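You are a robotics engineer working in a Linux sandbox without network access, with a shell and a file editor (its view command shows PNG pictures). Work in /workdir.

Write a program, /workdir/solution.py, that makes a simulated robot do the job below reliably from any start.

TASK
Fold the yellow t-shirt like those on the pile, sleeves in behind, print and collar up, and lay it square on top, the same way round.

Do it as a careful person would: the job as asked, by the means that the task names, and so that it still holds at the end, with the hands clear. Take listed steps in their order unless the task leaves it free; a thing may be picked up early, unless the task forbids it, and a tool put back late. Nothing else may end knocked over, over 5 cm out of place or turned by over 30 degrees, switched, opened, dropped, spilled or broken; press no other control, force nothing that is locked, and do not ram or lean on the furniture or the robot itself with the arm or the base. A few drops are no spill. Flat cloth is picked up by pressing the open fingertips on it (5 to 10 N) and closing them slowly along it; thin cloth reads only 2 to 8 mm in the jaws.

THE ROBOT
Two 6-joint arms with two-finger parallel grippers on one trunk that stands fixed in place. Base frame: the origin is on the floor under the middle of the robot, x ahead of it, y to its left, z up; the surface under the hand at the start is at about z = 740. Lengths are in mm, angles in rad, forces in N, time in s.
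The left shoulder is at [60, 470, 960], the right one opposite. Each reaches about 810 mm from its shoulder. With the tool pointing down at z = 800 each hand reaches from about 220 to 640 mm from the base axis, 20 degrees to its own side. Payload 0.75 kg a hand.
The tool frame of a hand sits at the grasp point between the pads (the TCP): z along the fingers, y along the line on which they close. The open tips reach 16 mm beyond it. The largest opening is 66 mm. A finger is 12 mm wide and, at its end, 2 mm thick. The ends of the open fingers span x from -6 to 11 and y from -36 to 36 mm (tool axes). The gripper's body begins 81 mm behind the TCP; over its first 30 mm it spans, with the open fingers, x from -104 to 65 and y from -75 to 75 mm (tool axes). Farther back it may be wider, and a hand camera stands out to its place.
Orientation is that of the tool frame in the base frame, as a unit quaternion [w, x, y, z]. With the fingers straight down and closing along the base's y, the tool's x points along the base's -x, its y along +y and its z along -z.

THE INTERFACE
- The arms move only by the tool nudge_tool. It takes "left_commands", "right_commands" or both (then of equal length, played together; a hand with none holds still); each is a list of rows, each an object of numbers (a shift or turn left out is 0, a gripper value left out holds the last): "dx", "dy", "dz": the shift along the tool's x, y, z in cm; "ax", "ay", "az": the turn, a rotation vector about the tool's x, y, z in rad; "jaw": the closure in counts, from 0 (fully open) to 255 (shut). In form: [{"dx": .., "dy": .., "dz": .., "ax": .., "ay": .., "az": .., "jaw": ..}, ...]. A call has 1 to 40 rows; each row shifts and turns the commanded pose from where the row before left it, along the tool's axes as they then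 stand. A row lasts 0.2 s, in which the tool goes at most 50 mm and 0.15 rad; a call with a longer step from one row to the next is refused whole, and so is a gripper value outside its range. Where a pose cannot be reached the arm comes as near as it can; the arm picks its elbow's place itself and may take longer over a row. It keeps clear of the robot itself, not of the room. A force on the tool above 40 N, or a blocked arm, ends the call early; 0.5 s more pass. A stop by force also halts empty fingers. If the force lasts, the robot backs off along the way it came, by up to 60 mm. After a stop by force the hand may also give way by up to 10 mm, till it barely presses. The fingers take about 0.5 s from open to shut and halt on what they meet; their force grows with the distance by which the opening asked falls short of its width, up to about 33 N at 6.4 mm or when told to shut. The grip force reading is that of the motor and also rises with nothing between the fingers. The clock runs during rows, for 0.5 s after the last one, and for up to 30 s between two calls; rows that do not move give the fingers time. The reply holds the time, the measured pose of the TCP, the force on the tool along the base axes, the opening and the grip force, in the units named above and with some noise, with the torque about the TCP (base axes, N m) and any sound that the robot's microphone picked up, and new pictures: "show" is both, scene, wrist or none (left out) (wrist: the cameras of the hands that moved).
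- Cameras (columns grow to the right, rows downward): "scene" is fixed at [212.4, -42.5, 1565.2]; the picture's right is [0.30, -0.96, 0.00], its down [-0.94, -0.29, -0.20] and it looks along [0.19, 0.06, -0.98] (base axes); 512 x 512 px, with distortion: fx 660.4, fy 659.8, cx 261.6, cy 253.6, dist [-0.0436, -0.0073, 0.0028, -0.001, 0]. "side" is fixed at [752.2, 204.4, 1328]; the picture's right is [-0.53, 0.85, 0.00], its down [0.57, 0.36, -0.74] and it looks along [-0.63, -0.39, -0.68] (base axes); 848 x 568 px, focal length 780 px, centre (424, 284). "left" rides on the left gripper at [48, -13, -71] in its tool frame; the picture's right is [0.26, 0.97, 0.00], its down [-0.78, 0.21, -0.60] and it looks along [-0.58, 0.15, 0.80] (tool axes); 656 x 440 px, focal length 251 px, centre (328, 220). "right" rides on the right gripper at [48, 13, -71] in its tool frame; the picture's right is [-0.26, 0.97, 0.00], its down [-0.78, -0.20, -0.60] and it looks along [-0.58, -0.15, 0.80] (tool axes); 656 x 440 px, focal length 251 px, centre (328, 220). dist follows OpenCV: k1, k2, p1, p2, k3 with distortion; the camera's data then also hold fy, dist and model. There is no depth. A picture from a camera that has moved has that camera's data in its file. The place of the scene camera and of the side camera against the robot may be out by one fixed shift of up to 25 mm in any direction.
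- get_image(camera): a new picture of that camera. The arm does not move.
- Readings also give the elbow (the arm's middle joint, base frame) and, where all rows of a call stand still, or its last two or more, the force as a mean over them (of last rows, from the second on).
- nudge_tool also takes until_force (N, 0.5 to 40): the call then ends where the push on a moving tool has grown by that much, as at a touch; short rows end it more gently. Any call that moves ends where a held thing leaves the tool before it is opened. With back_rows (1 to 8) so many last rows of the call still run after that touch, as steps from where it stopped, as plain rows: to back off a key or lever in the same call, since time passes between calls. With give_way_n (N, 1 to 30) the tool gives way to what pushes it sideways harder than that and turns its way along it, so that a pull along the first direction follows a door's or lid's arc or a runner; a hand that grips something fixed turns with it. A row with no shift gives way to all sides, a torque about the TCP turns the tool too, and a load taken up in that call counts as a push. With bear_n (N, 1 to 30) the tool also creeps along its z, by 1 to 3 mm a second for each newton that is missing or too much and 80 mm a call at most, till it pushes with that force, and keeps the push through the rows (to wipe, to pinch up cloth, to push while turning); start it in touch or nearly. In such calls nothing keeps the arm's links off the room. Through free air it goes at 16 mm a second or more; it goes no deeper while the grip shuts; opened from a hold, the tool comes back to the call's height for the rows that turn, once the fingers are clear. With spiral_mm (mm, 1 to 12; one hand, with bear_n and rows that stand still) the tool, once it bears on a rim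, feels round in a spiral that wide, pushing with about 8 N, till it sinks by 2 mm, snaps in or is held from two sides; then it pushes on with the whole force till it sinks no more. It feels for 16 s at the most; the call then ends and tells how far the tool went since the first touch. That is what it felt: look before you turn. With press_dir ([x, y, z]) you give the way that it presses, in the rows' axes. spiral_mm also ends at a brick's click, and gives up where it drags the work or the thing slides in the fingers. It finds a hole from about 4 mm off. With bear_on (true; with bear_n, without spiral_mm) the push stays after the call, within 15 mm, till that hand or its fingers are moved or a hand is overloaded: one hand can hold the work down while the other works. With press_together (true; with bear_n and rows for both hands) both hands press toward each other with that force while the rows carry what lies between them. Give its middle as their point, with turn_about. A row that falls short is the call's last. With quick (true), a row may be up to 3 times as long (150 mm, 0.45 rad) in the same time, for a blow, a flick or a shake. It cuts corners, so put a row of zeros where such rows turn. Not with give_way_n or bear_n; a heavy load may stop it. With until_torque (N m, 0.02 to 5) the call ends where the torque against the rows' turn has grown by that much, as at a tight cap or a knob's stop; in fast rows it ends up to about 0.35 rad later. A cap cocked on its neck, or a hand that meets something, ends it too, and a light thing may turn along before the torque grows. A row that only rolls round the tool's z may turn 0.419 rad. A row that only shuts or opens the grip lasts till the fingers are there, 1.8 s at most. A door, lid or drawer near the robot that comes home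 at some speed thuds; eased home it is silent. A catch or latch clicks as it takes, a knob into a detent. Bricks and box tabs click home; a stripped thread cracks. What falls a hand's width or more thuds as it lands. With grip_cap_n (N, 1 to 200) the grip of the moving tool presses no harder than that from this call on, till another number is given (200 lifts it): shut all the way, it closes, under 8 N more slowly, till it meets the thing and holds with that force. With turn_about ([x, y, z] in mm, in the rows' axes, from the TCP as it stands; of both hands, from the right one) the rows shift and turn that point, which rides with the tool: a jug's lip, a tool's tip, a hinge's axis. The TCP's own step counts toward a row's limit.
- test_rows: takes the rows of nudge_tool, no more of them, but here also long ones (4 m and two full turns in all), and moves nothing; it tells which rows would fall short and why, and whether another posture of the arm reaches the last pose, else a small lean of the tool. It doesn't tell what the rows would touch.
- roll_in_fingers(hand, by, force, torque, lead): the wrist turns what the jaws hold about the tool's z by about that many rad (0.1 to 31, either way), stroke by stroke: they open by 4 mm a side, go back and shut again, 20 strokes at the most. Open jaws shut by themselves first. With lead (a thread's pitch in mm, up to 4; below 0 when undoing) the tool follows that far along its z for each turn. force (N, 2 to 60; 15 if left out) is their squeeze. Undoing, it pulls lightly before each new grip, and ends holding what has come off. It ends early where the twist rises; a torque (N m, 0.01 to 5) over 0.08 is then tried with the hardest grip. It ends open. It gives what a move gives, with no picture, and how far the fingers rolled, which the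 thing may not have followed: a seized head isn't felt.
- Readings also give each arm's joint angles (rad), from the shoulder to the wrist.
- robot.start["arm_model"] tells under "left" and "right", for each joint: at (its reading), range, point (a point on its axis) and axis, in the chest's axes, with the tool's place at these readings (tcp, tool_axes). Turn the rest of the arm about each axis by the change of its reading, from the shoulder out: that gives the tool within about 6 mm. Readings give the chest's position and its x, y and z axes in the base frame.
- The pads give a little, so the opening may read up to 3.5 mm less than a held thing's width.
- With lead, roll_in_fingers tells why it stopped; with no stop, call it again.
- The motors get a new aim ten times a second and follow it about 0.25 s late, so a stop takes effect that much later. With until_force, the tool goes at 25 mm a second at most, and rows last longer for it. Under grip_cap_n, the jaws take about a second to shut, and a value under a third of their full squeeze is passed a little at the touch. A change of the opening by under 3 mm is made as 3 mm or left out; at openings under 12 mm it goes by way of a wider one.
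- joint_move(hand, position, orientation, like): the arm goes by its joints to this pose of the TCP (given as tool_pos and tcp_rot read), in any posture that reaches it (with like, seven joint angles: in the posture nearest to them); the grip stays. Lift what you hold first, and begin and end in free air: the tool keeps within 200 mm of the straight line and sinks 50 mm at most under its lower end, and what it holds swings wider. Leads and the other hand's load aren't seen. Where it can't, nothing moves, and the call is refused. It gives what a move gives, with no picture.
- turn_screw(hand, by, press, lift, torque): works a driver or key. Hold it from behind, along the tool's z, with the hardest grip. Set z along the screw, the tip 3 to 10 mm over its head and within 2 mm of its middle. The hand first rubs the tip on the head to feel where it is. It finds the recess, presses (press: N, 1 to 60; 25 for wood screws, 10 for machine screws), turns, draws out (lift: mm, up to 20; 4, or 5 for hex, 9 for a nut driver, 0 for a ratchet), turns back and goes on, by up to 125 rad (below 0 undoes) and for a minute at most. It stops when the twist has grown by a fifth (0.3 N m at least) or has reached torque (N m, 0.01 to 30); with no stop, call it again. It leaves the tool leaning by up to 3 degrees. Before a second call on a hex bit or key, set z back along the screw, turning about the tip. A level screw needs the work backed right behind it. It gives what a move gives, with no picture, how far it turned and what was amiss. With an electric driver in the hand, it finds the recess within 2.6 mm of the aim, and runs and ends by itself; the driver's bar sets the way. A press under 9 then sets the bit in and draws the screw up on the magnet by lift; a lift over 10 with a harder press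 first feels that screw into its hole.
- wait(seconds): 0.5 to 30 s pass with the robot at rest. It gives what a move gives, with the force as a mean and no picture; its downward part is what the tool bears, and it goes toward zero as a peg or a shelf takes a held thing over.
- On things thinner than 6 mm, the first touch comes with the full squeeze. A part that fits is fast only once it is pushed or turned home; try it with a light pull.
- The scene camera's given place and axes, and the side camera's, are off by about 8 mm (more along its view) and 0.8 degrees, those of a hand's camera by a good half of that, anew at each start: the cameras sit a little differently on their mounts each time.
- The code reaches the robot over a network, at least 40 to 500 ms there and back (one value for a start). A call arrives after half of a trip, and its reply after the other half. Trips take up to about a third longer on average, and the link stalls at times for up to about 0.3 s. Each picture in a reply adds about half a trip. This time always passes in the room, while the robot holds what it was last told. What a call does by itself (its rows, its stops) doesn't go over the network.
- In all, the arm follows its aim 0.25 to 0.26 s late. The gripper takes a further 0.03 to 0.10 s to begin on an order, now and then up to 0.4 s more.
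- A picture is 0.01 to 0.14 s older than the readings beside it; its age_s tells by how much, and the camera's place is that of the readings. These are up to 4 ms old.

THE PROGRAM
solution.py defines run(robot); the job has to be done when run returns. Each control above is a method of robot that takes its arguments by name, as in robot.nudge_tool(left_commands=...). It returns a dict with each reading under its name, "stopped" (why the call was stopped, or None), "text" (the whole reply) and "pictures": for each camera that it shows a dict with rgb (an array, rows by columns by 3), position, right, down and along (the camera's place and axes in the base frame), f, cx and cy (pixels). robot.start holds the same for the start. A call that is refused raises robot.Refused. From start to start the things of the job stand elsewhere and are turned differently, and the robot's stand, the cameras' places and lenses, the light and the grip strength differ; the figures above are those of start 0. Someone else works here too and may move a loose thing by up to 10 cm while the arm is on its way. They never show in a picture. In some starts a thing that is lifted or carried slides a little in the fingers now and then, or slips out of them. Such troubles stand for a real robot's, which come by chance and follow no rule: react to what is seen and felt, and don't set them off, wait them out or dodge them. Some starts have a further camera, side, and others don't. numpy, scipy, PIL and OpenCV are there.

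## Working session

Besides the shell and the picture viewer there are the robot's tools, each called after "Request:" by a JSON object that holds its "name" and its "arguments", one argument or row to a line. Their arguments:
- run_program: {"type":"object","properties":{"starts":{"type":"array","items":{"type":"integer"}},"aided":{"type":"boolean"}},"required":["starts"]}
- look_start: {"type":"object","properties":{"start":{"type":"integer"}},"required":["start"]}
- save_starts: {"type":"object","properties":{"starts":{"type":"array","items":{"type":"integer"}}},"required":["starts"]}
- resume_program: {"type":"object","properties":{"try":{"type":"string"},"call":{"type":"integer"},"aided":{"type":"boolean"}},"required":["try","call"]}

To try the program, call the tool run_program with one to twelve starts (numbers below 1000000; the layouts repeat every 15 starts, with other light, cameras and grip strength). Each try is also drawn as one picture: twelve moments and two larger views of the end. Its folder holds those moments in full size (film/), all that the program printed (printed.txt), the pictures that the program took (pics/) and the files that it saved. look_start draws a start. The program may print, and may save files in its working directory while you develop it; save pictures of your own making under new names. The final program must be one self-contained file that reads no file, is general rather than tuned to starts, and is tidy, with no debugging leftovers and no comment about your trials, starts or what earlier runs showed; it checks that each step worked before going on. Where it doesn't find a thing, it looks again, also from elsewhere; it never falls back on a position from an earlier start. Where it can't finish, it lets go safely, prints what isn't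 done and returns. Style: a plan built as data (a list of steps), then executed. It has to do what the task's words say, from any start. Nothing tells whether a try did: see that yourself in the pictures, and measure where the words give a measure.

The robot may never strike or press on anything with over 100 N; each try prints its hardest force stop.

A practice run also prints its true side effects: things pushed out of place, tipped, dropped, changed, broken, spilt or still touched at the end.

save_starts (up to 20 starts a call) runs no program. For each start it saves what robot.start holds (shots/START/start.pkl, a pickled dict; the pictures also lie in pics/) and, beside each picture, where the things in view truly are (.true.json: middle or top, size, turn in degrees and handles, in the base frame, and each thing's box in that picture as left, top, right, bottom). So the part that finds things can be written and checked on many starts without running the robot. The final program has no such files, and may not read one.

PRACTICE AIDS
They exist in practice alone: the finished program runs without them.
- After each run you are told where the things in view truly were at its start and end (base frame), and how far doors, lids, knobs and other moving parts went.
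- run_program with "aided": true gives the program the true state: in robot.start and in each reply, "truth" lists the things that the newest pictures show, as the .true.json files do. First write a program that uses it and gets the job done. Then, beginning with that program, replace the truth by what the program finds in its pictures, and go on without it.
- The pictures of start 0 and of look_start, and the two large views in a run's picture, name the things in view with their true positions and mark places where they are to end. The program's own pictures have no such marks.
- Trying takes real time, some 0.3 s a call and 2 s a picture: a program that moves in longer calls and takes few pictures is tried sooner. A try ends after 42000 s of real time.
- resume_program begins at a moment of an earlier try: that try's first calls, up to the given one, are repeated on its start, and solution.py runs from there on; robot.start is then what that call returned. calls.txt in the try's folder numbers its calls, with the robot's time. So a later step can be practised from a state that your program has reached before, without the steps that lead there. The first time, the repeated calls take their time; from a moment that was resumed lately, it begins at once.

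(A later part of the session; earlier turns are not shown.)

```bash
cd /workdir && cat src/a_geometry.py src/b_vision.py
```

```text
"""Fold the t-shirt that lies print down on the table and lay it on the pile.

Lengths are in mm and angles in degrees, in the robot's base frame. A hand's pose is the
array [x, y, z, yaw, tx, ty]: the point between the fingertips, the turn about the vertical
(the jaws close across it), and the way and angle by which the fingers point off the vertical.
"""
from collections import Counter, namedtuple

import cv2
import numpy as np
from scipy.optimize import least_squares
from scipy.spatial.transform import Rotation

HANDS = ("left", "right")
SIDE = {"left": 1, "right": -1}
UP = np.array([0.0, 0.0, 1.0])

TABLE = 740.0
CLOTH = TABLE + 2.5                 # top of the flat shirt
BEAM_FACE, BEAM_TOP = 175.0, 833.0  # the beam that carries the arms
TIP = 16.0                          # the fingertips beyond the TCP
WRIST = 216.0                       # the wrist's centre behind the fingertips
REACH = 575.0                       # the wrist's centre from the shoulder, at the most
NEAREST = 174.0                     # an upright hand from its shoulder's axis, at the least
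OPEN = 66.0
HULL = np.array([(x, y, z) for x in (-104, 65) for y in (-75, 75) for z in (-97, -130)]
                + [(x, y, -55) for x in (-20, 20) for y in (-70, 70)], float)


class Trouble(Exception):
    """A step cannot be brought to its end."""


# ---------------------------------------------------------------- geometry

def unit(angle):
    return np.array([np.cos(np.radians(angle)), np.sin(np.radians(angle))])


def heading(vector):
    return np.degrees(np.arctan2(vector[1], vector[0]))


def wrap(angle, period=360):
    return (angle + period / 2) % period - period / 2


def turn(vector):
    """Rotation matrix of a rotation vector in degrees."""
    return Rotation.from_rotvec(np.radians(vector)).as_matrix()


def pose(xy, z, yaw, tilt=(0, 0)):
    return np.array([xy[0], xy[1], z, yaw, tilt[0], tilt[1]], float)


def shifted(hand_pose, xy=(0, 0), z=0, tilt=(0, 0)):
    return hand_pose + pose(xy, z, 0, tilt)


def axes_of(hand_pose):
    _, _, _, yaw, tx, ty = hand_pose
    return turn([ty, -tx, 0]) @ turn([0, 0, yaw]) @ np.diag([-1.0, 1.0, -1.0])


def mirrored(half):
    """A whole outline from its left half, which ends on the middle line."""
    return np.array(half + [(u, -v) for u, v in half[-2::-1]], float)


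def middle_of(polygon):
    return np.array([polygon[:, 0].max() / 2, 0])


def signed_distance(points, polygon):
    edges = np.roll(polygon, -1, 0) - polygon
    offsets = points[:, None] - polygon
    along = np.clip((offsets * edges).sum(-1) / (edges ** 2).sum(-1), 0, 1)
    gaps = ((offsets - along[..., None] * edges) ** 2).sum(-1)
    k, i = gaps.argmin(1), np.arange(len(points))
    side = edges[k, 0] * offsets[i, k, 1] - edges[k, 1] * offsets[i, k, 0]
    return np.sqrt(gaps[i, k]) * np.where(side < 0, -1, 1)


def softened(errors, scale):
    """Residuals that stop growing beyond scale, so that stray points count little."""
    return errors / np.sqrt(scale ** 2 + errors ** 2)


def fitted_line(x, y):
    """Slope and offset of the line through the points, the farthest fifth left out."""
    line = np.polyfit(x, y, 1)
    for _ in range(3):
        gaps = np.abs(np.polyval(line, x) - y)
        kept = gaps <= np.percentile(gaps, 80)
        line = np.polyfit(x[kept], y[kept], 1)
    return line


class Frame:
    """Place and turn of a garment: u runs toward its collar, v to the left of that."""

    def __init__(self, origin, yaw):
        self.origin, self.yaw = np.array(origin[:2], float), float(yaw)
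        self.axes = np.array([unit(yaw), unit(yaw + 90)])

    @staticmethod
    def placing(uv, xy, yaw):
        return Frame(np.asarray(xy) - Frame((0, 0), yaw).world(uv), yaw)

    def world(self, uv):
        return self.origin + np.asarray(uv, float) @ self.axes

    def local(self, xy):
        return (np.asarray(xy)[..., :2] - self.origin) @ self.axes.T

    def moved(self, pivot, change):
        return Frame.placing(pivot, self.world(pivot) + change[:2], self.yaw + change[2])


class Box(namedtuple("Box", "frame length width flare")):
    """A folded garment, from the middle of the end opposite its collar. It is wider by flare at
    the collar than at that end."""

    def polygon(self):
        near, far = (self.width - self.flare) / 2, (self.width + self.flare) / 2
        return mirrored([(0, near), (self.length - 22, far), (self.length, 53), (self.length - 14, 0)])

    def middle(self):
        return self.frame.world((self.length / 2, 0))


# The flat t-shirt, from the middle of its hem.
HEM_CORNER, ARMPIT, CUFF_LOW, CUFF_HIGH = np.array([(0, 166.5), (264.5, 167), (249, 204), (342.5, 263.5)])
SHIRT = mirrored([HEM_CORNER, ARMPIT, CUFF_LOW, CUFF_HIGH, (378.5, 207.5), (406, 157.5),
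                  (443.5, 67.5), (455.5, 53.5), (443, 28), (440, 0)])
MIDDLE = middle_of(SHIRT)
STRIP = Box(None, 448, 185, 0)   # about its size with the sides folded in
PACKET = Box(None, 222, 184, 0)  # and when it is all folded


# ---------------------------------------------------------------- arms

class Arm:
    """One arm's kinematics, with the offsets by which its joints differ from their readings."""

    JOINTS = [0, 1, 3, 4, 5, 6]

    def __init__(self, name, start):
        model, chest = start["arm_model"][name], np.array(start["chest position"])
        self.name = name
        self.points = np.array(model["point"])[self.JOINTS] + chest
        self.axes = np.array(model["axis"])[self.JOINTS]
        self.axes /= np.linalg.norm(self.axes, axis=1)[:, None]
        self.zero = np.array(model["at"])[self.JOINTS]
        self.tcp = np.array(model["tcp"]) + chest
        self.tool = Rotation.from_matrix(np.array(model["tool_axes"]).T).as_matrix()
        self.shoulder = self.points[1]
        self.offsets = np.zeros(6)
        self.read(start)
        self.command = self.joints

    def read(self, reply):
        self.joints = np.array(reply[self.name + "_joint angles"])[self.JOINTS]
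        self.opening = reply[self.name + "_opening"]
        self.push = reply[self.name + "_wrist_force"][2]

    def forward(self, joints):
        """The TCP, the tool's axes, and a point on each joint's axis with that axis."""
        rotation, shift, points, axes = np.eye(3), np.zeros(3), [], []
        steps = Rotation.from_rotvec(self.axes * (joints - self.zero)[:, None]).as_matrix()
        for point, axis, step in zip(self.points, self.axes, steps):
            points.append(rotation @ point + shift)
            axes.append(rotation @ axis)
            rotation = rotation @ step
            shift = points[-1] - rotation @ point
        return rotation @ self.tcp + shift, rotation @ self.tool, np.array(points), np.array(axes)

    def joints_for(self, hand_pose, near):
        """The joint readings, close to near, at which the hand truly has this pose."""
        wanted = axes_of(hand_pose)
        target, joints = hand_pose[:3] - TIP * wanted[:, 2], near + self.offsets
        for _ in range(20):
            tcp, tool, points, axes = self.forward(joints)
            error = np.r_[target - tcp, 300 * Rotation.from_matrix(wanted @ tool.T).as_rotvec()]
            if np.abs(error).max() < 0.02:
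                break
            jacobian = np.c_[np.cross(axes, tcp - points), 300 * axes].T
            joints = joints + np.linalg.solve(jacobian.T @ jacobian + 100 * np.eye(6), jacobian.T @ error)
        return joints - self.offsets

    def pose_at(self, joints):
        tcp, tool = self.forward(joints + self.offsets)[:2]
        tip, fingers = tcp + TIP * tool[:, 2], tool[:, 2]
        tilt = np.degrees(np.arccos(np.clip(-fingers[2], -1, 1))) * unit(heading(fingers))
        yaw = heading(turn([-tilt[1], tilt[0], 0]) @ -tool[:, 0])
        return pose(tip, tip[2], self.yaw_near(tip, yaw, 360), tilt)

    def actual(self):
        return self.pose_at(self.joints)

    def aim(self):
        return self.pose_at(self.command)

    def sink_aim(self, z):
        """Note that the aim has crept along the fingers to this height."""
        aim = self.aim()
        fingers = axes_of(aim)[:, 2]
        aim[:3] += fingers * (z - aim[2]) / fingers[2]
        self.command = self.joints_for(aim, self.command)

    def outward(self, xy):
        return heading(xy[:2] - self.shoulder[:2])

    def yaw_near(self, xy, yaw, period=180):
        """The equivalent yaw that rolls the wrist least."""
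        return self.outward(xy) + wrap(yaw - self.outward(xy), period)

    def shortfall(self, hand_pose):
        """By how much the pose is out of reach or too near the beam."""
        tool = axes_of(hand_pose)
        hull = hand_pose[:3] + HULL @ tool.T
        beam = np.minimum(BEAM_FACE + 18 - hull[:, 0], BEAM_TOP + 18 - hull[:, 2]).max()
        return max(np.linalg.norm(hand_pose[:3] - WRIST * tool[:, 2] - self.shoulder) - REACH, beam, 0)

    def eased(self, hand_pose, ways=None):
        """The pose, tilted as little as need be along one of the ways to be within reach and clear."""
        if not self.shortfall(hand_pose):
            return hand_pose
        options = [(angle, shifted(hand_pose, tilt=angle * unit(way)))
                   for angle in range(0, 47, 2) for way in ways or (self.outward(hand_pose), 180)]
        return min(options, key=lambda option: 0.6 * option[0] + self.shortfall(option[1]))[1]

    def eased_path(self, path, ways=None):
        """The same for a path, with the added tilt spread over its rows."""
        added = [self.eased(hand_pose, ways) - hand_pose for hand_pose in path]
        around = [slice(max(k - 2, 0), k + 3) for k in range(len(path))]
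        widened = [max(added[rows], key=np.linalg.norm) for rows in around]
        return [hand_pose + np.mean(widened[rows], 0) for hand_pose, rows in zip(path, around)]

    def balls(self):
        """Spheres (centre, radius) that cover the arm as it stands."""
        tcp, tool, points, _ = self.forward(self.joints + self.offsets)
        chain = [points[1], points[2], points[4], tcp - 110 * tool[:, 2]]
        links = [(a + (b - a) * t, 65) for a, b in zip(chain, chain[1:]) for t in np.linspace(0, 1, 6)]
        return links + [(tcp + tool @ (-20, 0, -105), 120), (tcp + tool @ (0, 0, -30), 65)]


# ---------------------------------------------------------------- seeing

# What the open fingers hide from the left hand's camera, in focal lengths from its centre.
FINGERS = [np.array([(-1.4, -0.40), (-0.22, -0.40), (-0.21, -0.12), (-0.72, 0.9), (-1.4, 0.9)]),
           np.array([(0.23, -0.08), (0.29, -0.21), (0.45, -0.21), (1.4, 0.22), (1.4, 0.9), (0.40, 0.9)])]

Patch = namedtuple("Patch", "middle area turn")  # the square print; its turn is that of its diagonals
Pile = namedtuple("Pile", "box top patch")  # the top shirt's outline, its height and its print


def cloth_masks(rgb):
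    """Where a picture shows yellow cloth, and where it shows the purple print."""
    red, green, blue = cv2.split(cv2.GaussianBlur(rgb.astype(np.float32), (0, 0), 0.8))
    strength = np.minimum(red, 1.25 * green) - blue
    hue = (strength > np.maximum(0.3 * red, 30)) & (green > 0.58 * red) & (green < 1.2 * red)
    window = np.ones((7, 7), np.uint8)
    inside = cv2.erode(hue.astype(np.uint8), window) > 0
    yellow = inside | (hue & (strength > 0.5 * cv2.dilate(strength, window)))
    purple = (blue - green > np.maximum(0.3 * blue, 30)) & (red > green)
    return yellow.astype(np.uint8), purple.astype(np.uint8)


def borders(mask, unknown):
    """Points (column, row) on the outer borders of a mask, away from where it is unknown."""
    barred = cv2.dilate(unknown.astype(np.uint8), np.ones((7, 7), np.uint8),
                        borderType=cv2.BORDER_CONSTANT, borderValue=1)
    found = [np.zeros((0, 2))]
    for contour in cv2.findContours(mask.astype(np.uint8), cv2.RETR_EXTERNAL, cv2.CHAIN_APPROX_NONE)[0]:
        ring = contour[:, 0]
        if len(ring) > 60:
            along = np.roll(ring, -3, 0) - np.roll(ring, 3, 0)
            out = np.c_[-along[:, 1], along[:, 0]] / (np.linalg.norm(along, axis=1)[:, None] + 1e-9)
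            smooth = sum(np.roll(ring, k, 0) for k in range(-2, 3)) / 5 + 0.5 * out
            found.append(smooth[barred[ring[:, 1], ring[:, 0]] == 0])
    return np.vstack(found)


class View:
    """A picture, with its camera's place put right by the arm's offsets and the mount's."""

    def __init__(self, name, picture, arms, mount):
        self.name, self.mount, self.rgb = name, mount, picture["rgb"]
        self.arm = arms.get(name)
        self.joints = self.arm.joints if self.arm else None
        self.position = np.array(picture["position"], float)
        self.axes = np.array([picture["right"], picture["down"], picture["along"]], float).T
        self.focal = np.array([picture["f"], picture.get("fy", picture["f"])], float)
        self.centre = np.array([picture["cx"], picture["cy"]], float)
        self.lens = np.array(picture.get("dist", np.zeros(5)), float)
        self.yellow, self.purple = cloth_masks(self.rgb)
        self.hidden = np.zeros(self.yellow.shape, np.uint8)
        if self.arm:
            for finger in FINGERS:
                corners = finger * (SIDE[name], 1) * self.focal + self.centre
                cv2.fillPoly(self.hidden, [corners.astype(np.int32)], 1)
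        for other in arms.values():
            if other is not self.arm:
                self.hide(other.balls())

    def hide(self, balls):
        position, axes = self.placed()
        for centre, radius in balls:
            x, y, depth = (centre - position) @ axes
            if depth > radius and np.hypot(x, y) < 2 * depth:
                column, row = (np.array([x, y]) / depth * self.focal + self.centre).astype(int)
                size = self.focal[0] * radius * np.linalg.norm([x, y, depth]) / depth ** 2
                cv2.circle(self.hidden, (int(column), int(row)), int(size), 1, -1)

    def placed(self):
        position, axes = self.position, self.axes
        if self.arm:
            read_tcp, read_tool = self.arm.forward(self.joints)[:2]
            tcp, tool = self.arm.forward(self.joints + self.arm.offsets)[:2]
            position, axes = tcp + tool @ read_tool.T @ (position - read_tcp), tool @ read_tool.T @ axes
        return position + axes @ self.mount[:3], axes @ turn(self.mount[3:])

    def pixels(self, points):
        position, axes = self.placed()
        local = (points - position) @ axes
        x, y = np.moveaxis(local[..., :2] / np.maximum(local[..., 2:], 1), -1, 0)
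        k1, k2, p1, p2, k3 = self.lens
        square = np.minimum(x * x + y * y, 1)
        gain = 1 + square * (k1 + square * (k2 + square * k3))
        bent = np.stack([x * gain + 2 * p1 * x * y + p2 * (square + 2 * x * x),
                         y * gain + 2 * p2 * x * y + p1 * (square + 2 * y * y)], -1)
        return np.where(local[..., 2:] > 1, np.clip(bent * self.focal + self.centre, -9, 9999), -9)

    def rays(self, pixels):
        flat = ((pixels - self.centre) / self.focal).reshape(-1, 1, 2)
        return np.c_[cv2.undistortPoints(flat, np.eye(3), self.lens)[:, 0], np.ones(len(pixels))]

    def ground(self, rays, z):
        position, axes = self.placed()
        ways = rays @ axes.T
        return position[:2] + ways[:, :2] * ((z - position[2]) / np.minimum(ways[:, 2], -0.05))[:, None]

    def behind_beam(self, xy, z):
        """Whether the sight of these points passes through the beam or ends on its face."""
        position, x = self.placed()[0], xy[..., 0]
        share = min((BEAM_TOP - z) / max(position[2] - z, 1), 1)
        return np.minimum(x, x + (position[0] - x) * share) < BEAM_FACE + 8


class Map:
    """What several views show on a level plane around a place, steep views counting most."""

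    def __init__(self, views, centre, radius, z=CLOTH, step=2.0, share=0.5, flattest=0.35):
        self.centre, self.radius, self.step = np.asarray(centre[:2]), radius, step
        self.corner = self.centre - radius
        ticks = np.arange(0, 2 * radius, step)
        self.xy = self.corner + np.stack(np.meshgrid(ticks, ticks), -1)
        points = np.dstack([self.xy, np.full(self.xy.shape[:2], z)])
        sums = np.zeros(self.xy.shape[:2] + (3,))
        for view in views:
            layers = np.dstack([view.yellow | view.purple, view.purple, 1 - view.hidden]).astype(np.float32)
            seen = cv2.remap(layers, view.pixels(points).astype(np.float32), None, cv2.INTER_LINEAR)
            sight = view.placed()[0] - points
            steep = sight[..., 2] / np.linalg.norm(sight, axis=-1)
            usable = (seen[..., 2] > 0.99) & (steep > flattest) & ~view.behind_beam(self.xy, z)
            sums += seen * (usable * steep ** 8)[..., None]
        self.known = sums[..., 2] > 0
        self.cloth = sums[..., 0] > share * sums[..., 2]
        self.purple = sums[..., 1] / np.maximum(sums[..., 2], 1e-9)

    def edge(self):
        return self.corner + self.step * borders(self.cloth, ~self.known)

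    def filled(self, corners):
        """The share of a polygon that is cloth, as far as it is seen."""
        inside = np.zeros(self.known.shape, np.uint8)
        cv2.fillPoly(inside, [np.round((corners - self.corner) / self.step).astype(np.int32)], 1)
        return (inside & self.cloth).sum() / max((inside & self.known).sum(), 1)

    def differs(self, views):
        """Whether newer views show cloth where the table was bare, or the other way round."""
        newer = Map(views, self.centre, self.radius, step=self.step, flattest=0.7)
        changed = (newer.cloth != self.cloth) & newer.known & self.known
        return cv2.erode(changed.astype(np.uint8), np.ones((int(30 / self.step),) * 2), borderValue=0).any()

    def search(self, polygon, yaws):
        """The frame in which the polygon, with bare table round it, matches best."""
        pivot = middle_of(polygon)
        votes = np.where(self.cloth, 1.0, -0.6).astype(np.float32) * self.known
        half = int(np.linalg.norm(polygon - pivot, axis=1).max() / self.step) + 10
        best = (-np.inf, None)
        for yaw in yaws:
            shape = np.zeros((2 * half + 1,) * 2, np.float32)
            corners = Frame.placing(pivot, (0, 0), yaw).world(polygon) / self.step + half
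            cv2.fillPoly(shape, [np.round(corners).astype(np.int32)], 1)
            kernel = 2 * shape - cv2.dilate(shape, np.ones((2 * int(16 / self.step) + 1,) * 2))
            _, score, _, (column, row) = cv2.minMaxLoc(cv2.filter2D(votes, -1, kernel, borderType=cv2.BORDER_CONSTANT))
            if score > best[0]:
                best = (score, Frame.placing(pivot, self.xy[row, column], yaw))
        return best[1]

    def fit(self, polygon, frame, pivot, where=None):
        """The frame near this one that lays the polygon on the cloth's edge, and how much of the
        edge then lies on it. where(uv) picks the part of the edge that counts."""
        points, change = self.edge(), np.zeros(3)
        for scale in (12, 5, 2):
            local = frame.moved(pivot, change).local(points)
            used = points[(np.abs(signed_distance(local, polygon)) < 40) & (where(local) if where else True)]
            if len(used) * self.step < 50:
                return frame, 0.0

            def gaps(x):
                return signed_distance(frame.moved(pivot, x).local(used), polygon)

            change = least_squares(lambda x: np.r_[softened(gaps(x), scale), x / (30, 30, 8)], change).x
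        return frame.moved(pivot, change), np.mean(np.abs(gaps(change)) < 10)

    def box(self, size, frame):
        """The folded garment of about this size near the frame, or None if it is not seen."""
        points, length, width = self.edge(), size.length, size.width
        for slack in (45, 25):
            u, v = frame.local(points).T
            along, across = (u > 15) & (u < length - 55), np.abs(v) < width / 2 - 15
            parts = [along & (np.abs(v - side * width / 2) < slack) for side in (1, -1)]
            parts += [across & (np.abs(u - end) < slack) for end in (0, length - 10)]
            if min(map(np.count_nonzero, parts)) * self.step < 40:
                return None
            left, right = (fitted_line(u[part], v[part]) for part in parts[:2])
            near, far = np.median(u[parts[2]]), np.percentile(u[parts[3]], 94)
            middle, spread = (left + right) / 2, left - right
            frame = Frame(frame.world((near, np.polyval(middle, near))), frame.yaw + np.degrees(middle[0]))
            length, width = far - near, np.polyval(spread, (near + far) / 2)
        return Box(frame, length, width, spread[0] * length)

    def print_patch(self):
        """The largest purple patch, or None."""
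        labels = cv2.connectedComponents((self.purple > 0.5).astype(np.uint8))[1]
        areas = np.bincount(labels.ravel())[1:] * self.step ** 2
        if areas.max(initial=0) < 500:
            return None
        points = self.xy[labels == 1 + areas.argmax()]
        spokes = (points - points.mean(0)) @ (1, 1j)
        return Patch(points.mean(0), areas.max(), np.angle((spokes ** 4).sum(), deg=True) / 4)


def pile_in(views, near):
    """The pile whose print is near this place, or None. Its height is that at which the views
    agree about the print, and its collar lies at the end farther from the print."""
    def sharpness(z):
        purple = Map(views, near, 110, z).purple
        return (purple ** 2).sum() / (purple.sum() + 1)

    top = max(range(765, 865, 3), key=sharpness)
    patch = Map(views, near, 150, top).print_patch()
    if patch is None:
        return None
    found = Map(views, near, 230, top - 8, share=0.85)
    frame = found.search(PACKET.polygon(), range(0, 180, 3))
    if frame.local(patch.middle)[0] > PACKET.length / 2:
        frame = Frame(frame.world((PACKET.length, 0)), frame.yaw + 180)
    box = found.box(PACKET, Frame(frame.origin, wrap(frame.yaw)))
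    return box and Pile(box, top, patch)


def calibrate(views, arms, mounts, frame):
    """Fit the joints' offsets, the cameras' mounts and the shirt's frame to its outline in all
    the views. Gives the frame and the share of the outline's points that agree."""
    rays = []
    for view in views:
        pixels = borders(view.yellow, view.hidden)
        rays.append(view.rays(pixels[::len(pixels) // 120 + 1]) if len(pixels) else np.zeros((0, 3)))
    spread = np.r_[40, 40, 5, [1.2, 1.2, 1.2, 3, 2, 2] * 2,
                   np.ravel([[4.5] * 3 + [0.4] * 3 if name in arms else [14] * 3 + [0.7] * 3 for name in mounts])]

    def apply(x):
        for arm, offsets in zip(arms.values(), x[3:15].reshape(2, 6)):
            arm.offsets = np.radians(offsets)
        for mount, values in zip(mounts.values(), x[15:].reshape(-1, 6)):
            mount[:] = values
        return frame.moved(MIDDLE, x[:3])

    def gaps(x, chosen):
        shirt = apply(x)
        return signed_distance(shirt.local(np.vstack([v.ground(r, CLOTH) for v, r in zip(views, chosen)])), SHIRT)

    x = np.zeros(len(spread))
    for scale in (25, 10, 4, 2):
        shirt, chosen = apply(x), []
        for view, ray in zip(views, rays):
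            xy = view.ground(ray, CLOTH)
            near = np.abs(signed_distance(shirt.local(xy), SHIRT)) < 20 + 2 * scale
            chosen.append(ray[near & ~view.behind_beam(xy, CLOTH)])
        x = least_squares(lambda x: np.r_[0.6 * softened(gaps(x, chosen), scale), x / spread], x,
                          x_scale=spread, ftol=1e-3, max_nfev=15).x
    agreeing = np.mean(np.abs(gaps(x, chosen)) < 4)
    return apply(x), agreeing
```

```bash
cd /workdir && cat src/c_body.py; cat mk.sh; ls dev
```

```text
# ---------------------------------------------------------------- moving

# Places from which the left hand's camera looks at something: (x and y from it, z, yaw, tilt).
# Those of the right hand are their mirror images.
LOOK = [(-60, 250, 1040, -90, tilt) for tilt in (0, 17, 34)]
LOOK_ROUND = [(50, 170, 960, -150, 10), (-40, 130, 890, -160, 0), (-30, 130, 930, -60, 12),
              (-50, 130, 900, 40, 8), (-130, 140, 1000, 0, 6), (-130, 140, 1000, 0, 28)]
LOOK_AHEAD = [(-100, 0, 1060, 0, tilt) for tilt in (0, 17, 34)]
LOOK_HIGH = [(0, -120, 1060, 90, 5), (0, -120, 1060, 90, 22), (110, 0, 1020, -150, 10), (50, 60, 1040, -60, 4)]

REST = {hand: pose((330, 330 * SIDE[hand]), 1020, -45 * SIDE[hand]) for hand in HANDS}

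# A pinch at an edge: the place on the edge, the way inward, how far outside it the outer finger
# stands, the opening, the dip of the outer finger, about the hand's yaw, its lean toward its
# shoulder, and how far it goes inward as it closes.
Grip = namedtuple("Grip", "edge inward outside opening dip facing lean scoop", defaults=(0, 0))

PRESSED = 7.0  # how far the aim lies under the surface while a hand bears on it


class Stopped(Trouble):
    """The robot ended a move early."""


class Body:
    """Both arms and the cameras, worked in true poses."""

    def __init__(self, robot):
        self.robot = robot
        self.arms = {hand: Arm(hand, robot.start) for hand in HANDS}
        self.mounts = {name: np.zeros(6) for name in robot.start["pictures"]}

    def actual(self, hand):
        return self.arms[hand].actual()

    def aim(self, hand):
        return self.arms[hand].aim()

    def holds(self, hand):
        """Whether there is cloth between the shut fingers."""
        return self.arms[hand].opening > 1.0

    def rows(self, hand, path, openings):
        """The rows that take a hand's aim along the path, and the joints at their end."""
        arm = self.arms[hand]
        rows, joints = [], arm.command
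        for hand_pose, opening in zip(path, openings):
            tcp, tool = arm.forward(joints)[:2]
            joints = arm.joints_for(hand_pose, joints)
            next_tcp, next_tool = arm.forward(joints)[:2]
            step = np.r_[tool.T @ (next_tcp - tcp) / 10, Rotation.from_matrix(tool.T @ next_tool).as_rotvec()]
            rows.append(dict(zip(("dx", "dy", "dz", "ax", "ay", "az"), step.round(6).tolist())))
            if opening is not None:
                rows[-1]["jaw"] = int(round(255 * (1 - min(opening / OPEN, 1))))
        return rows, joints

    def play(self, paths, openings=None, **options):
        """One row for each pose of the hands' paths, which are equally long."""
        count = len(next(iter(paths.values())))
        openings = openings if isinstance(openings, list) else [openings] * count
        for first in range(0, count, 40):
            parts = {hand: self.rows(hand, path[first:first + 40], openings[first:]) for hand, path in paths.items()}
            try:
                reply = self.robot.nudge_tool(**{hand + "_commands": part[0] for hand, part in parts.items()},
                                              **options)
            except self.robot.Refused as refusal:
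                raise Trouble(f"a move was refused ({refusal})") from None
            for arm in self.arms.values():
                arm.read(reply)
            for hand, (_, joints) in parts.items():
                arm = self.arms[hand]
                arm.command = arm.joints if reply["stopped"] else joints
                if "bear_n" in options and not reply["stopped"]:
                    arm.sink_aim(arm.actual()[2] - PRESSED)
            if reply["stopped"]:
                raise Stopped(reply["stopped"])

    def move(self, ways, step=42, opening=None, **options):
        """Take the hands' aims together through their lists of poses, at most step a row."""
        paths = {hand: [self.aim(hand)] for hand in ways}
        for leg in zip(*ways.values()):
            spans = [goal - path[-1] for goal, path in zip(leg, paths.values())]
            rows = max(max(np.linalg.norm(span[:3]) / step, (abs(span[3]) + np.linalg.norm(span[4:])) / 7.5)
                       for span in spans)
            for goal, path in zip(leg, paths.values()):
                path.extend(np.linspace(path[-1], goal, int(rows) + 2)[1:])
        self.play({hand: path[1:] for hand, path in paths.items()}, opening, **options)

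    def follow(self, ways, piece=6, step=42, **options):
        """Like move, but piece by piece, each time making up for how far the hands trail."""
        count = len(next(iter(ways.values())))
        cuts = sorted({0, *range(count - 1, 0, -piece), count})
        for first, last in zip(cuts, cuts[1:]):
            pieces = {}
            for hand, way in ways.items():
                lag = np.clip(self.aim(hand) - self.actual(hand), -25, 25)
                pieces[hand] = [shifted(goal, lag[:2], lag[2]) for goal in way[first:last]]
                if "bear_n" in options:
                    for goal in pieces[hand]:
                        goal[2] = self.aim(hand)[2]
            self.move(pieces, step, **options)

    def shift(self, hands, step=20, opening=None, **change):
        self.move({hand: [shifted(self.aim(hand), **change)] for hand in hands}, step, opening)

    def hold(self, hands, openings, **options):
        """Stand still for as many rows as there are openings."""
        self.play({hand: [self.aim(hand)] * len(openings) for hand in hands}, openings, **options)

    def settle(self, goals, opening=None):
        """Bring the hands truly to their goals. The joints stick, so each comes from the same
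        side every time, and what is left over is then made up for."""
        wanted = {hand: self.arms[hand].joints_for(goal, self.arms[hand].joints) for hand, goal in goals.items()}
        commands = dict(wanted)
        for _ in range(4):
            ways = {}
            for hand, command in commands.items():
                arm = self.arms[hand]
                rising = np.sign(arm.joints_for(shifted(goals[hand], z=10), wanted[hand]) - wanted[hand] + 1e-4)
                ways[hand] = [arm.pose_at(command + np.radians(back) * rising) for back in (1.3, 1.3, 0, 0)]
            self.move(ways, opening=opening)
            commands = {hand: command + wanted[hand] - self.arms[hand].joints for hand, command in commands.items()
                        if np.abs(goals[hand] - self.actual(hand)).max() > 1.8}
            if not commands:
                return

    def travel(self, goals, opening=OPEN, clear=850):
        """Go to the goals through free air, no lower than clear on the way."""
        for _ in range(2):
            ways = {}
            for hand, goal in goals.items():
                arm, here = self.arms[hand], self.aim(hand)
                ways[hand] = [arm.eased(shifted(end, z=max(clear - end[2], 0))) for end in (here, goal)] + [goal] * 2
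            self.move(ways, opening=opening)
            astray = [hand for hand in goals if np.linalg.norm((goals[hand] - self.actual(hand))[:3]) > 20]
            if not astray:
                return
            for hand in astray:
                self.arms[hand].command = self.arms[hand].joints
        raise Trouble(f"the {astray[0]} hand does not get to its place")

    def view(self, name):
        picture = self.robot.get_image(camera=name)["pictures"][name]
        return View(name, picture, self.arms, self.mounts[name])

    def look(self, centre, places=LOOK, hands=HANDS):
        """Views of a place from the hands' cameras; with both hands, from the fixed ones too."""
        views = []
        for dx, dy, z, yaw, tilt in places:
            goals = {}
            for hand in hands:
                arm, side = self.arms[hand], SIDE[hand]
                xy = np.maximum(centre + np.array([dx, side * dy]), (270, -np.inf))
                goals[hand] = arm.eased(pose(xy, z, arm.yaw_near(xy, side * yaw, 360), tilt * unit(side * yaw)))
            self.travel(goals)
            fixed = [name for name in self.mounts if name not in HANDS and hands == HANDS and not views]
            views += [self.view(name) for name in list(hands) + fixed]
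        return views

    def press(self, goals, opening, force):
        """From above the goals, which lie on a surface: come down on them and bear on it."""
        if any(np.linalg.norm(goal[4:]) > 38 for goal in goals.values()):
            raise Trouble("a hand has no room to press on the cloth where it lies")
        self.settle({hand: shifted(goal, z=14) for hand, goal in goals.items()}, opening)
        self.shift(goals, z=-11, step=6)
        bearing = set()
        for _ in range(5):
            self.hold(goals, [opening] * 3, bear_n=force)
            bearing |= {hand for hand in goals if self.arms[hand].push > force}
            if len(bearing) == len(goals):
                return
        raise Trouble("the fingers do not come to rest on the cloth")

    def sliding_paths(self, stations, pivot, spots, top):
        """The paths of hands that stay on their spots of a garment as it goes through the stations."""
        frames = [stations[0]]
        for station in stations[1:]:
            start = frames[-1]
            change = np.r_[station.world(pivot) - start.world(pivot), wrap(station.yaw - start.yaw)]
            rows = int(max(np.linalg.norm(change[:2]) / 18, abs(change[2]) / 4.5)) + 1
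            frames += [start.moved(pivot, change * (k + 1) / rows) for k in range(rows)]
        between, halfway, paths = np.mean(list(spots.values()), 0), frames[len(frames) // 2], {}
        for hand, spot in spots.items():
            arm = self.arms[hand]
            yaw = arm.outward(halfway.world(spot)) - (frames[0].yaw + frames[-1].yaw) / 2
            taut = [between + (spot - between) * (1 + 0.005 * min(k, 3)) for k in range(len(frames))]
            paths[hand] = arm.eased_path([pose(f.world(uv), top, yaw + f.yaw) for f, uv in zip(frames, taut)])
        return paths

    def slide(self, paths):
        """From above the paths' starts: press on the cloth and take it along them."""
        self.press({hand: path[0] for hand, path in paths.items()}, 10, 4)
        self.follow({hand: path[1:] + path[-1:] for hand, path in paths.items()}, piece=5, bear_n=4)
        self.shift(paths, z=55, step=15)

    def grip_pose(self, hand, grip, z):
        arm = self.arms[hand]
        xy = grip.edge + unit(grip.inward) * (grip.opening / 2 - grip.outside)
        yaw = grip.facing + wrap(grip.inward + 90 - grip.facing, 180)
        tilt = grip.dip * unit(grip.inward) + grip.lean * unit(yaw)
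        return arm.eased(pose(xy, z, yaw, tilt), (yaw, yaw + 180))

    def pinch(self, grips, top):
        """From above the grips: press the open fingertips on the cloth and close them slowly."""
        opening = max(grip.opening for grip in grips.values())
        self.press({hand: self.grip_pose(hand, grip, top) for hand, grip in grips.items()}, opening, 6)
        for _ in range(3):
            left = max(self.arms[hand].opening for hand in grips)
            openings = list(np.arange(left - 6, 9, -6)) + [0, 0]
            paths = {hand: [shifted(self.aim(hand), unit(grip.inward) * grip.scoop * (left - gap) / opening)
                            for gap in openings] for hand, grip in grips.items()}
            try:
                return self.play(paths, openings, bear_n=6)
            except Stopped:
                continue
        raise Trouble("the fingers do not close on the cloth")

    def carry(self, paths, early=0, **options):
        """Take what the hands hold along the paths. Where one of two loses it in the early rows,
        the other lays it back as it was; later, it carries on alone."""
        starts = {hand: shifted(self.actual(hand), z=6) for hand in paths}
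        done, lead = 0, next(iter(paths))
        for _ in range(3):
            try:
                self.follow({hand: path[done:] for hand, path in paths.items()}, **options)
                if any(map(self.holds, paths)):
                    return
            except Stopped:
                done += int(np.linalg.norm((paths[lead][done:] - self.actual(lead))[:, :3], axis=1).argmin())
            holding = [hand for hand in paths if self.holds(hand)]
            if holding and len(holding) < len(paths) and done < early:
                self.follow({hand: [shifted(row, z=0 if hand in holding else 30)
                                    for row in path[done::-1] + [starts[hand]] * 2] for hand, path in paths.items()})
                self.let_go({hand: np.zeros(2) for hand in holding})
            if not all(map(self.holds, paths)) and (done < early or not holding):
                raise Trouble("the cloth slipped out of the fingers")
        raise Trouble("the hands keep being stopped")

    def let_go(self, sweeps):
        """Open a little, stroke the held edge flat by each hand's sweep, and draw the fingers out."""
        opening = max(self.arms[hand].opening for hand in sweeps)
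        stroke = [(0.15, 0), (0.3, 0), (0.65, 1), (1, 3)] if np.any(list(sweeps.values())) else [(0, 0)] * 2
        paths = {hand: [shifted(self.aim(hand), share * sweep, rise) for share, rise in stroke]
                 for hand, sweep in sweeps.items()}
        self.play(paths, [opening + 9] + [opening + 17] * (len(stroke) - 1))
        away = {hand: 25 * (UP - axes_of(self.aim(hand))[:, 2]) for hand in sweeps}
        self.move({hand: [self.arms[hand].eased(shifted(self.aim(hand), way[:2], way[2]))]
                   for hand, way in away.items()}, step=13)

    def dip(self, hand, goal):
        """Come down gently on the goal, with the fingers a little apart."""
        self.travel({hand: shifted(goal, z=60)}, 20, clear=goal[2] + 60)
        self.follow({hand: [shifted(goal, z=z) for z in (34, 19, 6, 0, 0)]}, piece=3, step=14)

    def brush(self, hand, start, end):
        """Pass the fingertips from one point to the other, as far as the arm has room."""
        arm = self.arms[hand]
        yaw = arm.yaw_near(start, heading(start - end))
        path = [arm.eased(pose(point, point[2], yaw)) for point in np.linspace(start, end, 9)
                if np.linalg.norm(point[:2] - arm.shoulder[:2]) > NEAREST]
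        self.dip(hand, path[0])
        self.follow({hand: path[1:]}, piece=4, step=18)
        self.shift([hand], z=60)

    def stretch(self, hand, point, way):
        """Hold the cloth down at the point with one fingertip, and slide the other away from it
        by opening the jaws. That draws it smooth and does not drag it along."""
        arm, openings = self.arms[hand], [29, 38, 47, 56, OPEN, OPEN]
        yaw, along = arm.yaw_near(point, way + 90), unit(way)
        self.dip(hand, arm.eased(pose(point[:2] + 10 * along, point[2], yaw, 4 * along)))
        self.play({hand: [shifted(self.aim(hand), (gap - 20) / 2 * along, (gap - 20) / 30) for gap in openings]},
                  openings)
        self.shift([hand], z=60)

    def free(self):
        """Whatever the hands are at: bring held cloth down, let go of it and rise."""
        for hand, arm in self.arms.items():
            if self.holds(hand) and arm.opening < 15:
                self.shift([hand], z=min(860 - self.aim(hand)[2], 0))
            self.hold([hand], [max(arm.opening, 25)] * 2)
            self.move({hand: [arm.eased(shifted(self.aim(hand), z=max(900 - self.aim(hand)[2], 0)))]}, step=15)


#!/bin/sh
cd /workdir
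if [ $# -eq 0 ]; then cat src/a_geometry.py src/b_vision.py src/c_body.py src/d_job.py > solution.py
else cat src/a_geometry.py src/b_vision.py src/c_body.py src/d_job.py dev/harness.py dev/over.py "$@" > solution.py; fi
air.py
cal.py
common.py
cor.py
dumped.py
e1.py
e10.py
e11.py
e12.py
e13.py
e2.py
e3.py
e4.py
e5.py
e6.py
e7.py
e8.py
e9.py
eye.py
fake.py
fakel.py
fe.py
fem.py
fem2.py
fin.py
fit1.py
fit2.py
fit3.py
fit4.py
flap.py
grip.py
halfstat.py
harness.py
hem.py
judge.py
k1.py
k2.py
lib0.py
lib1.py
mkl.py
mkres.py
mks.py
mont.py
n1.py
n2.py
near.py
off.py
over.py
r.sh
row.py
seq.py
sheet.py
slip.py
tri.py
turn.py
util.py
v16.py
v18.py
v27.py
v31.py
v32.py
v33.py
v34.py
v35.py
v39.py
v40.py
v42.py
x1.py
x2.py
x3.py
x4.py
```

```bash
cd /workdir && ls runs/042_start470; cat runs/042_start470/printed.txt | tail -20; grep -v HANG runs/042_start470/log.txt | tail -30; cat dev/over.py
```

```text
calls.txt
end.pkl
film
film.png
half.pkl
log.txt
mid.pkl
neat.pkl
pics
printed.txt
s01_turned.jpg
s02_foldA.jpg
s03_slid.jpg
s04_foldB.jpg
s05_back.jpg
s06_half.jpg
s07_end.jpg
s08_mid.jpg
s09_neat.jpg
s10_low.jpg
s11_neat.jpg
s12_low.jpg
solution.py
Gave up: the step's check keeps failing. Not done: leave it neat, with no crease in the print.
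#317 t=437 w=8422 follow>move>g r [ 262.6 -432.2  814.3   62.8   -3.1    2.8] e[ 4.4 10.9 -0.1] Fz3.1 o19.9
#318 t=439 w=8454 stretch>stretch>g r [ 242.  -425.7  813.7   62.6   -3.4    2.6] e[ 4.1  6.7 -2.2] Fz-1.7 o65.9
#319 t=440 w=8470 shift>move>g r [ 234.2 -425.6  868.9   62.6   -3.9    2.3] e[-3.7  6.8 -7. ] Fz-4.3 o65.7
#321 t=446 w=8474 follow>move>g r [ 271.9 -525.9  852.2  -57.3   -2.9   -1.1] e[ 3.5  9.9 -1.6] Fz2.8 o19.8
#322 t=448 w=8485 follow>move>g r [ 267.9 -525.8  816.2  -57.3   -2.3   -1.2] e[ 5.2 10.2 -0.4] Fz2.2 o19.8
#323 t=448 w=8497 follow>move>g r [ 266.8 -525.8  814.6  -57.2   -2.4   -1.3] e[ 5.6 10.6 -0.8] Fz2.7 o19.8
#324 t=450 w=8527 stretch>stretch>g r [ 245.1 -538.3  812.8  -57.5   -3.    -1.2] e[ 3.4 10.4 -4.2] Fz-1.8 o65.9
#325 t=452 w=8543 shift>move>g r [ 239.2 -537.4  868.7  -57.3   -3.8   -1. ] e[-2.5 11.2 -8.3] Fz-4.3 o65.9
  patch Patch(middle=array([ 319.6, -473.9]), area=np.float64(5852.0), turn=np.float64(1.6940745786014804))
  patch Patch(middle=array([ 309., -472.]), area=np.float64(4764.0), turn=np.float64(2.1143578587828107))
  box [221.7 202.2 -20.3]
  pile_in (array([ 325.9, -478.6]), 5.4, 828)
TRUTH mid calls 347 {'centre': [320.0, -479.0, 814.0], 'top_z': 839.0, 'lies_open': 0.32} [[215.0, 38.0, 804.0], [179.0, -53.0, 807.0], [137.0, 25.0, 831.0], [135.0, -42.0, 823.0], [221.0, 7.0, 813.0]]
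PILETRUTH [([323.0, -476.0, 792.0], -89.0), ([336.0, -476.0, 771.0], -88.0), ([328.0, -472.0, 750.0], -90.0)]
CHECK mid True (array([477.2,  21.3]), -4.2) [233.9 201.8  -7.1]
SHOWN mid 0.99
STEP neat
TRUTH neat calls 355 {'centre': [320.0, -479.0, 814.0], 'top_z': 839.0, 'lies_open': 0.32} [[215.0, 38.0, 804.0], [179.0, -53.0, 807.0], [137.0, 25.0, 831.0], [135.0, -42.0, 823.0], [221.0, 7.0, 813.0]]
PILETRUTH [([323.0, -476.0, 792.0], -89.0), ([336.0, -476.0, 771.0], -88.0), ([328.0, -472.0, 750.0], -90.0)]
CHECK neat False (array([477.2,  21.3]), -4.2) [233.9 201.8  -7.1]
SHOWN neat 0.99
STEP neat
TRUTH neat calls 365 {'centre': [320.0, -479.0, 814.0], 'top_z': 839.0, 'lies_open': 0.32} [[215.0, 38.0, 804.0], [179.0, -53.0, 807.0], [137.0, 25.0, 831.0], [135.0, -42.0, 823.0], [221.0, 7.0, 813.0]]
PILETRUTH [([323.0, -476.0, 792.0], -89.0), ([336.0, -476.0, 771.0], -88.0), ([328.0, -472.0, 750.0], -90.0)]
CHECK neat False (array([477.2,  21.3]), -4.2) [233.9 201.8  -7.1]
SHOWN neat 0.99
#368 t=525 w=8611 free>hold>g l [ 329.9  326.5 1017.2  -45.5   -0.1   -0.9] e[-0.1 -3.5 -2.8] Fz-0.8 o65.9
#369 t=526 w=8612 free>move>g l [ 329.9  326.5 1017.2  -45.5   -0.1   -0.9] e[-0.1 -3.5 -2.8] Fz-0.4 o65.9
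#370 t=526 w=8613 free>hold>g r [ 353.6 -235.   856.2  -90.     0.3  -11.3] e[2.3 6.9 1.2] Fz2.3 o65.9
#371 t=528 w=8614 free>move>g r [ 350.  -240.   890.2  -90.6   -0.7  -12.8] e[-1.3  1.9 -9.8] Fz-3.2 o65.9
# ======== overlay: logs and pictures round the real job
_attempt=attempt; TAGS=dict(zip([s.what for s in PLAN],'cal pile turned foldA slid foldB back half pile2 end mid neat'.split())); V={}
def attempt(job,step):
    tag=TAGS[step.what]; job.tag=tag; b=job.body; log('STEP',tag)
    ok=None; job.creased=tag=='neat' and job.print_shown()<WHOLE
    try: ok=_attempt(job,step)
    finally:
        if tag in('end','mid') and ok or tag=='neat' and (not ok or job.creased):
            pile,top=job.pile.box,job.pile.top; views=pano(b,tag,pile,top); dump(b,tag,job.pviews,box=(pile.frame.origin,pile.frame.yaw,*pile[1:]),top=top); tlog(b,tag,pile.frame); ptruth(b)
        if tag=='neat':
                pile,top=job.pile.box,job.pile.top
                if 'after' in globals(): after(job)
                b.travel({'right':b.arms['right'].eased(pose(pile.middle()+(30,235),top+60,-90,12*unit(-90)))},clear=900); save(b,'low',b.view('right').rgb[::-1,::-1])
    log('CHECK',tag,ok,job.frame and (job.middle().round(1),round(job.frame.yaw,1)),job.box and np.array(job.box[1:]))
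    if tag in('end','mid','neat'): log('SHOWN',tag,round(job.print_shown(),2))
    if tag.startswith('pile'): log('pile',job.pile.box.middle(),round(job.pile.box.frame.yaw,1),np.array(job.pile.box[1:]),job.pile.top,job.pile.patch); ptruth(b)
    elif tag not in('cal','end','mid','neat'):
        show(b,tag,job.views,job.middle(),330 if not job.box else 260,[job.frame.world(job.outline)],m=job.map); tlog(b,tag,job.frame)
        if not ok or tag=='half': dump(b,tag+('' if ok else '_bad'),job.views,frame=(job.frame.origin,job.frame.yaw))
    return ok
def ptruth(b): log('PILETRUTH',[(t['centre'],t.get('yaw')) for t in b.robot.truth or [] if t['name'].startswith('folded')])
def wrapm(cls,name,before=None,after=None):
    f=getattr(cls,name)
    def g(self,*a,**k):
        if before: before(self,*a,**k)
        r=f(self,*a,**k)
        if after: after(self,r,*a,**k)
        return r
    setattr(cls,name,g)
wrapm(Job,'mapped',lambda j,views:setattr(j,'views',views))
wrapm(Job,'aimed',None,lambda j,r,g,*a:log(j.tag,'local',r.edge-g.edge,round(r.inward-g.inward,1)))
wrapm(Map,'differs',None,lambda m,r,v:r and (log('DIFFERS',len(v)),print('differs',len(v))))
wrapm(Map,'fit',None,lambda m,r,*a:m.step>1 and log('  fit',round(r[1],2)))
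wrapm(Map,'box',None,lambda m,r,*a:log('  box',r and np.array(r[1:])))
wrapm(Map,'print_patch',None,lambda m,r:log('  patch',r))
wrapm(Job,'lying_out',None,lambda j,r,f,s:log('  out',s,{h:f.local(p) for h,p in r.items()}))
JOB=[]
def _letgo(b,sw):
    j=JOB[0]
    if j.tag=='end': tlog(b,'F2',j.pile.box.frame)
wrapm(Body,'let_go',_letgo)
_pile_in=pile_in
def pile_in(views,near):
    JOB[0].pviews=views; r=_pile_in(views,near); log('  pile_in',r and (r.box.middle(),round(r.box.frame.yaw,1),r.top)); return r
wrapm(Job,'__init__',None,lambda j,r,robot:JOB.append(j))
_run=run
def run(robot):
    k=layout(robot); V.update(VARIANTS.get(k,VARIANTS.get(17-k,{}))); log(k,V); setup(V); _run(Spy(robot))
_follow=Body.follow
def follow(b,ways,*a,**k):
    s=V.get('slip')
    if s and s[0]==JOB[0].tag and 'bear_n' not in k and s[1] in ways:
        del V['slip']; _follow(b,{h:w[:s[2]] for h,w in ways.items()},*a,**k); b.hold([s[1]],[25,25,25,0,0,0]); log('INJECTED'); raise Stopped('injected')
    _follow(b,ways,*a,**k)
Body.follow=follow
wrapm(Map,'filled',None,lambda m,r,*a:log('  filled',round(r,2)))
```

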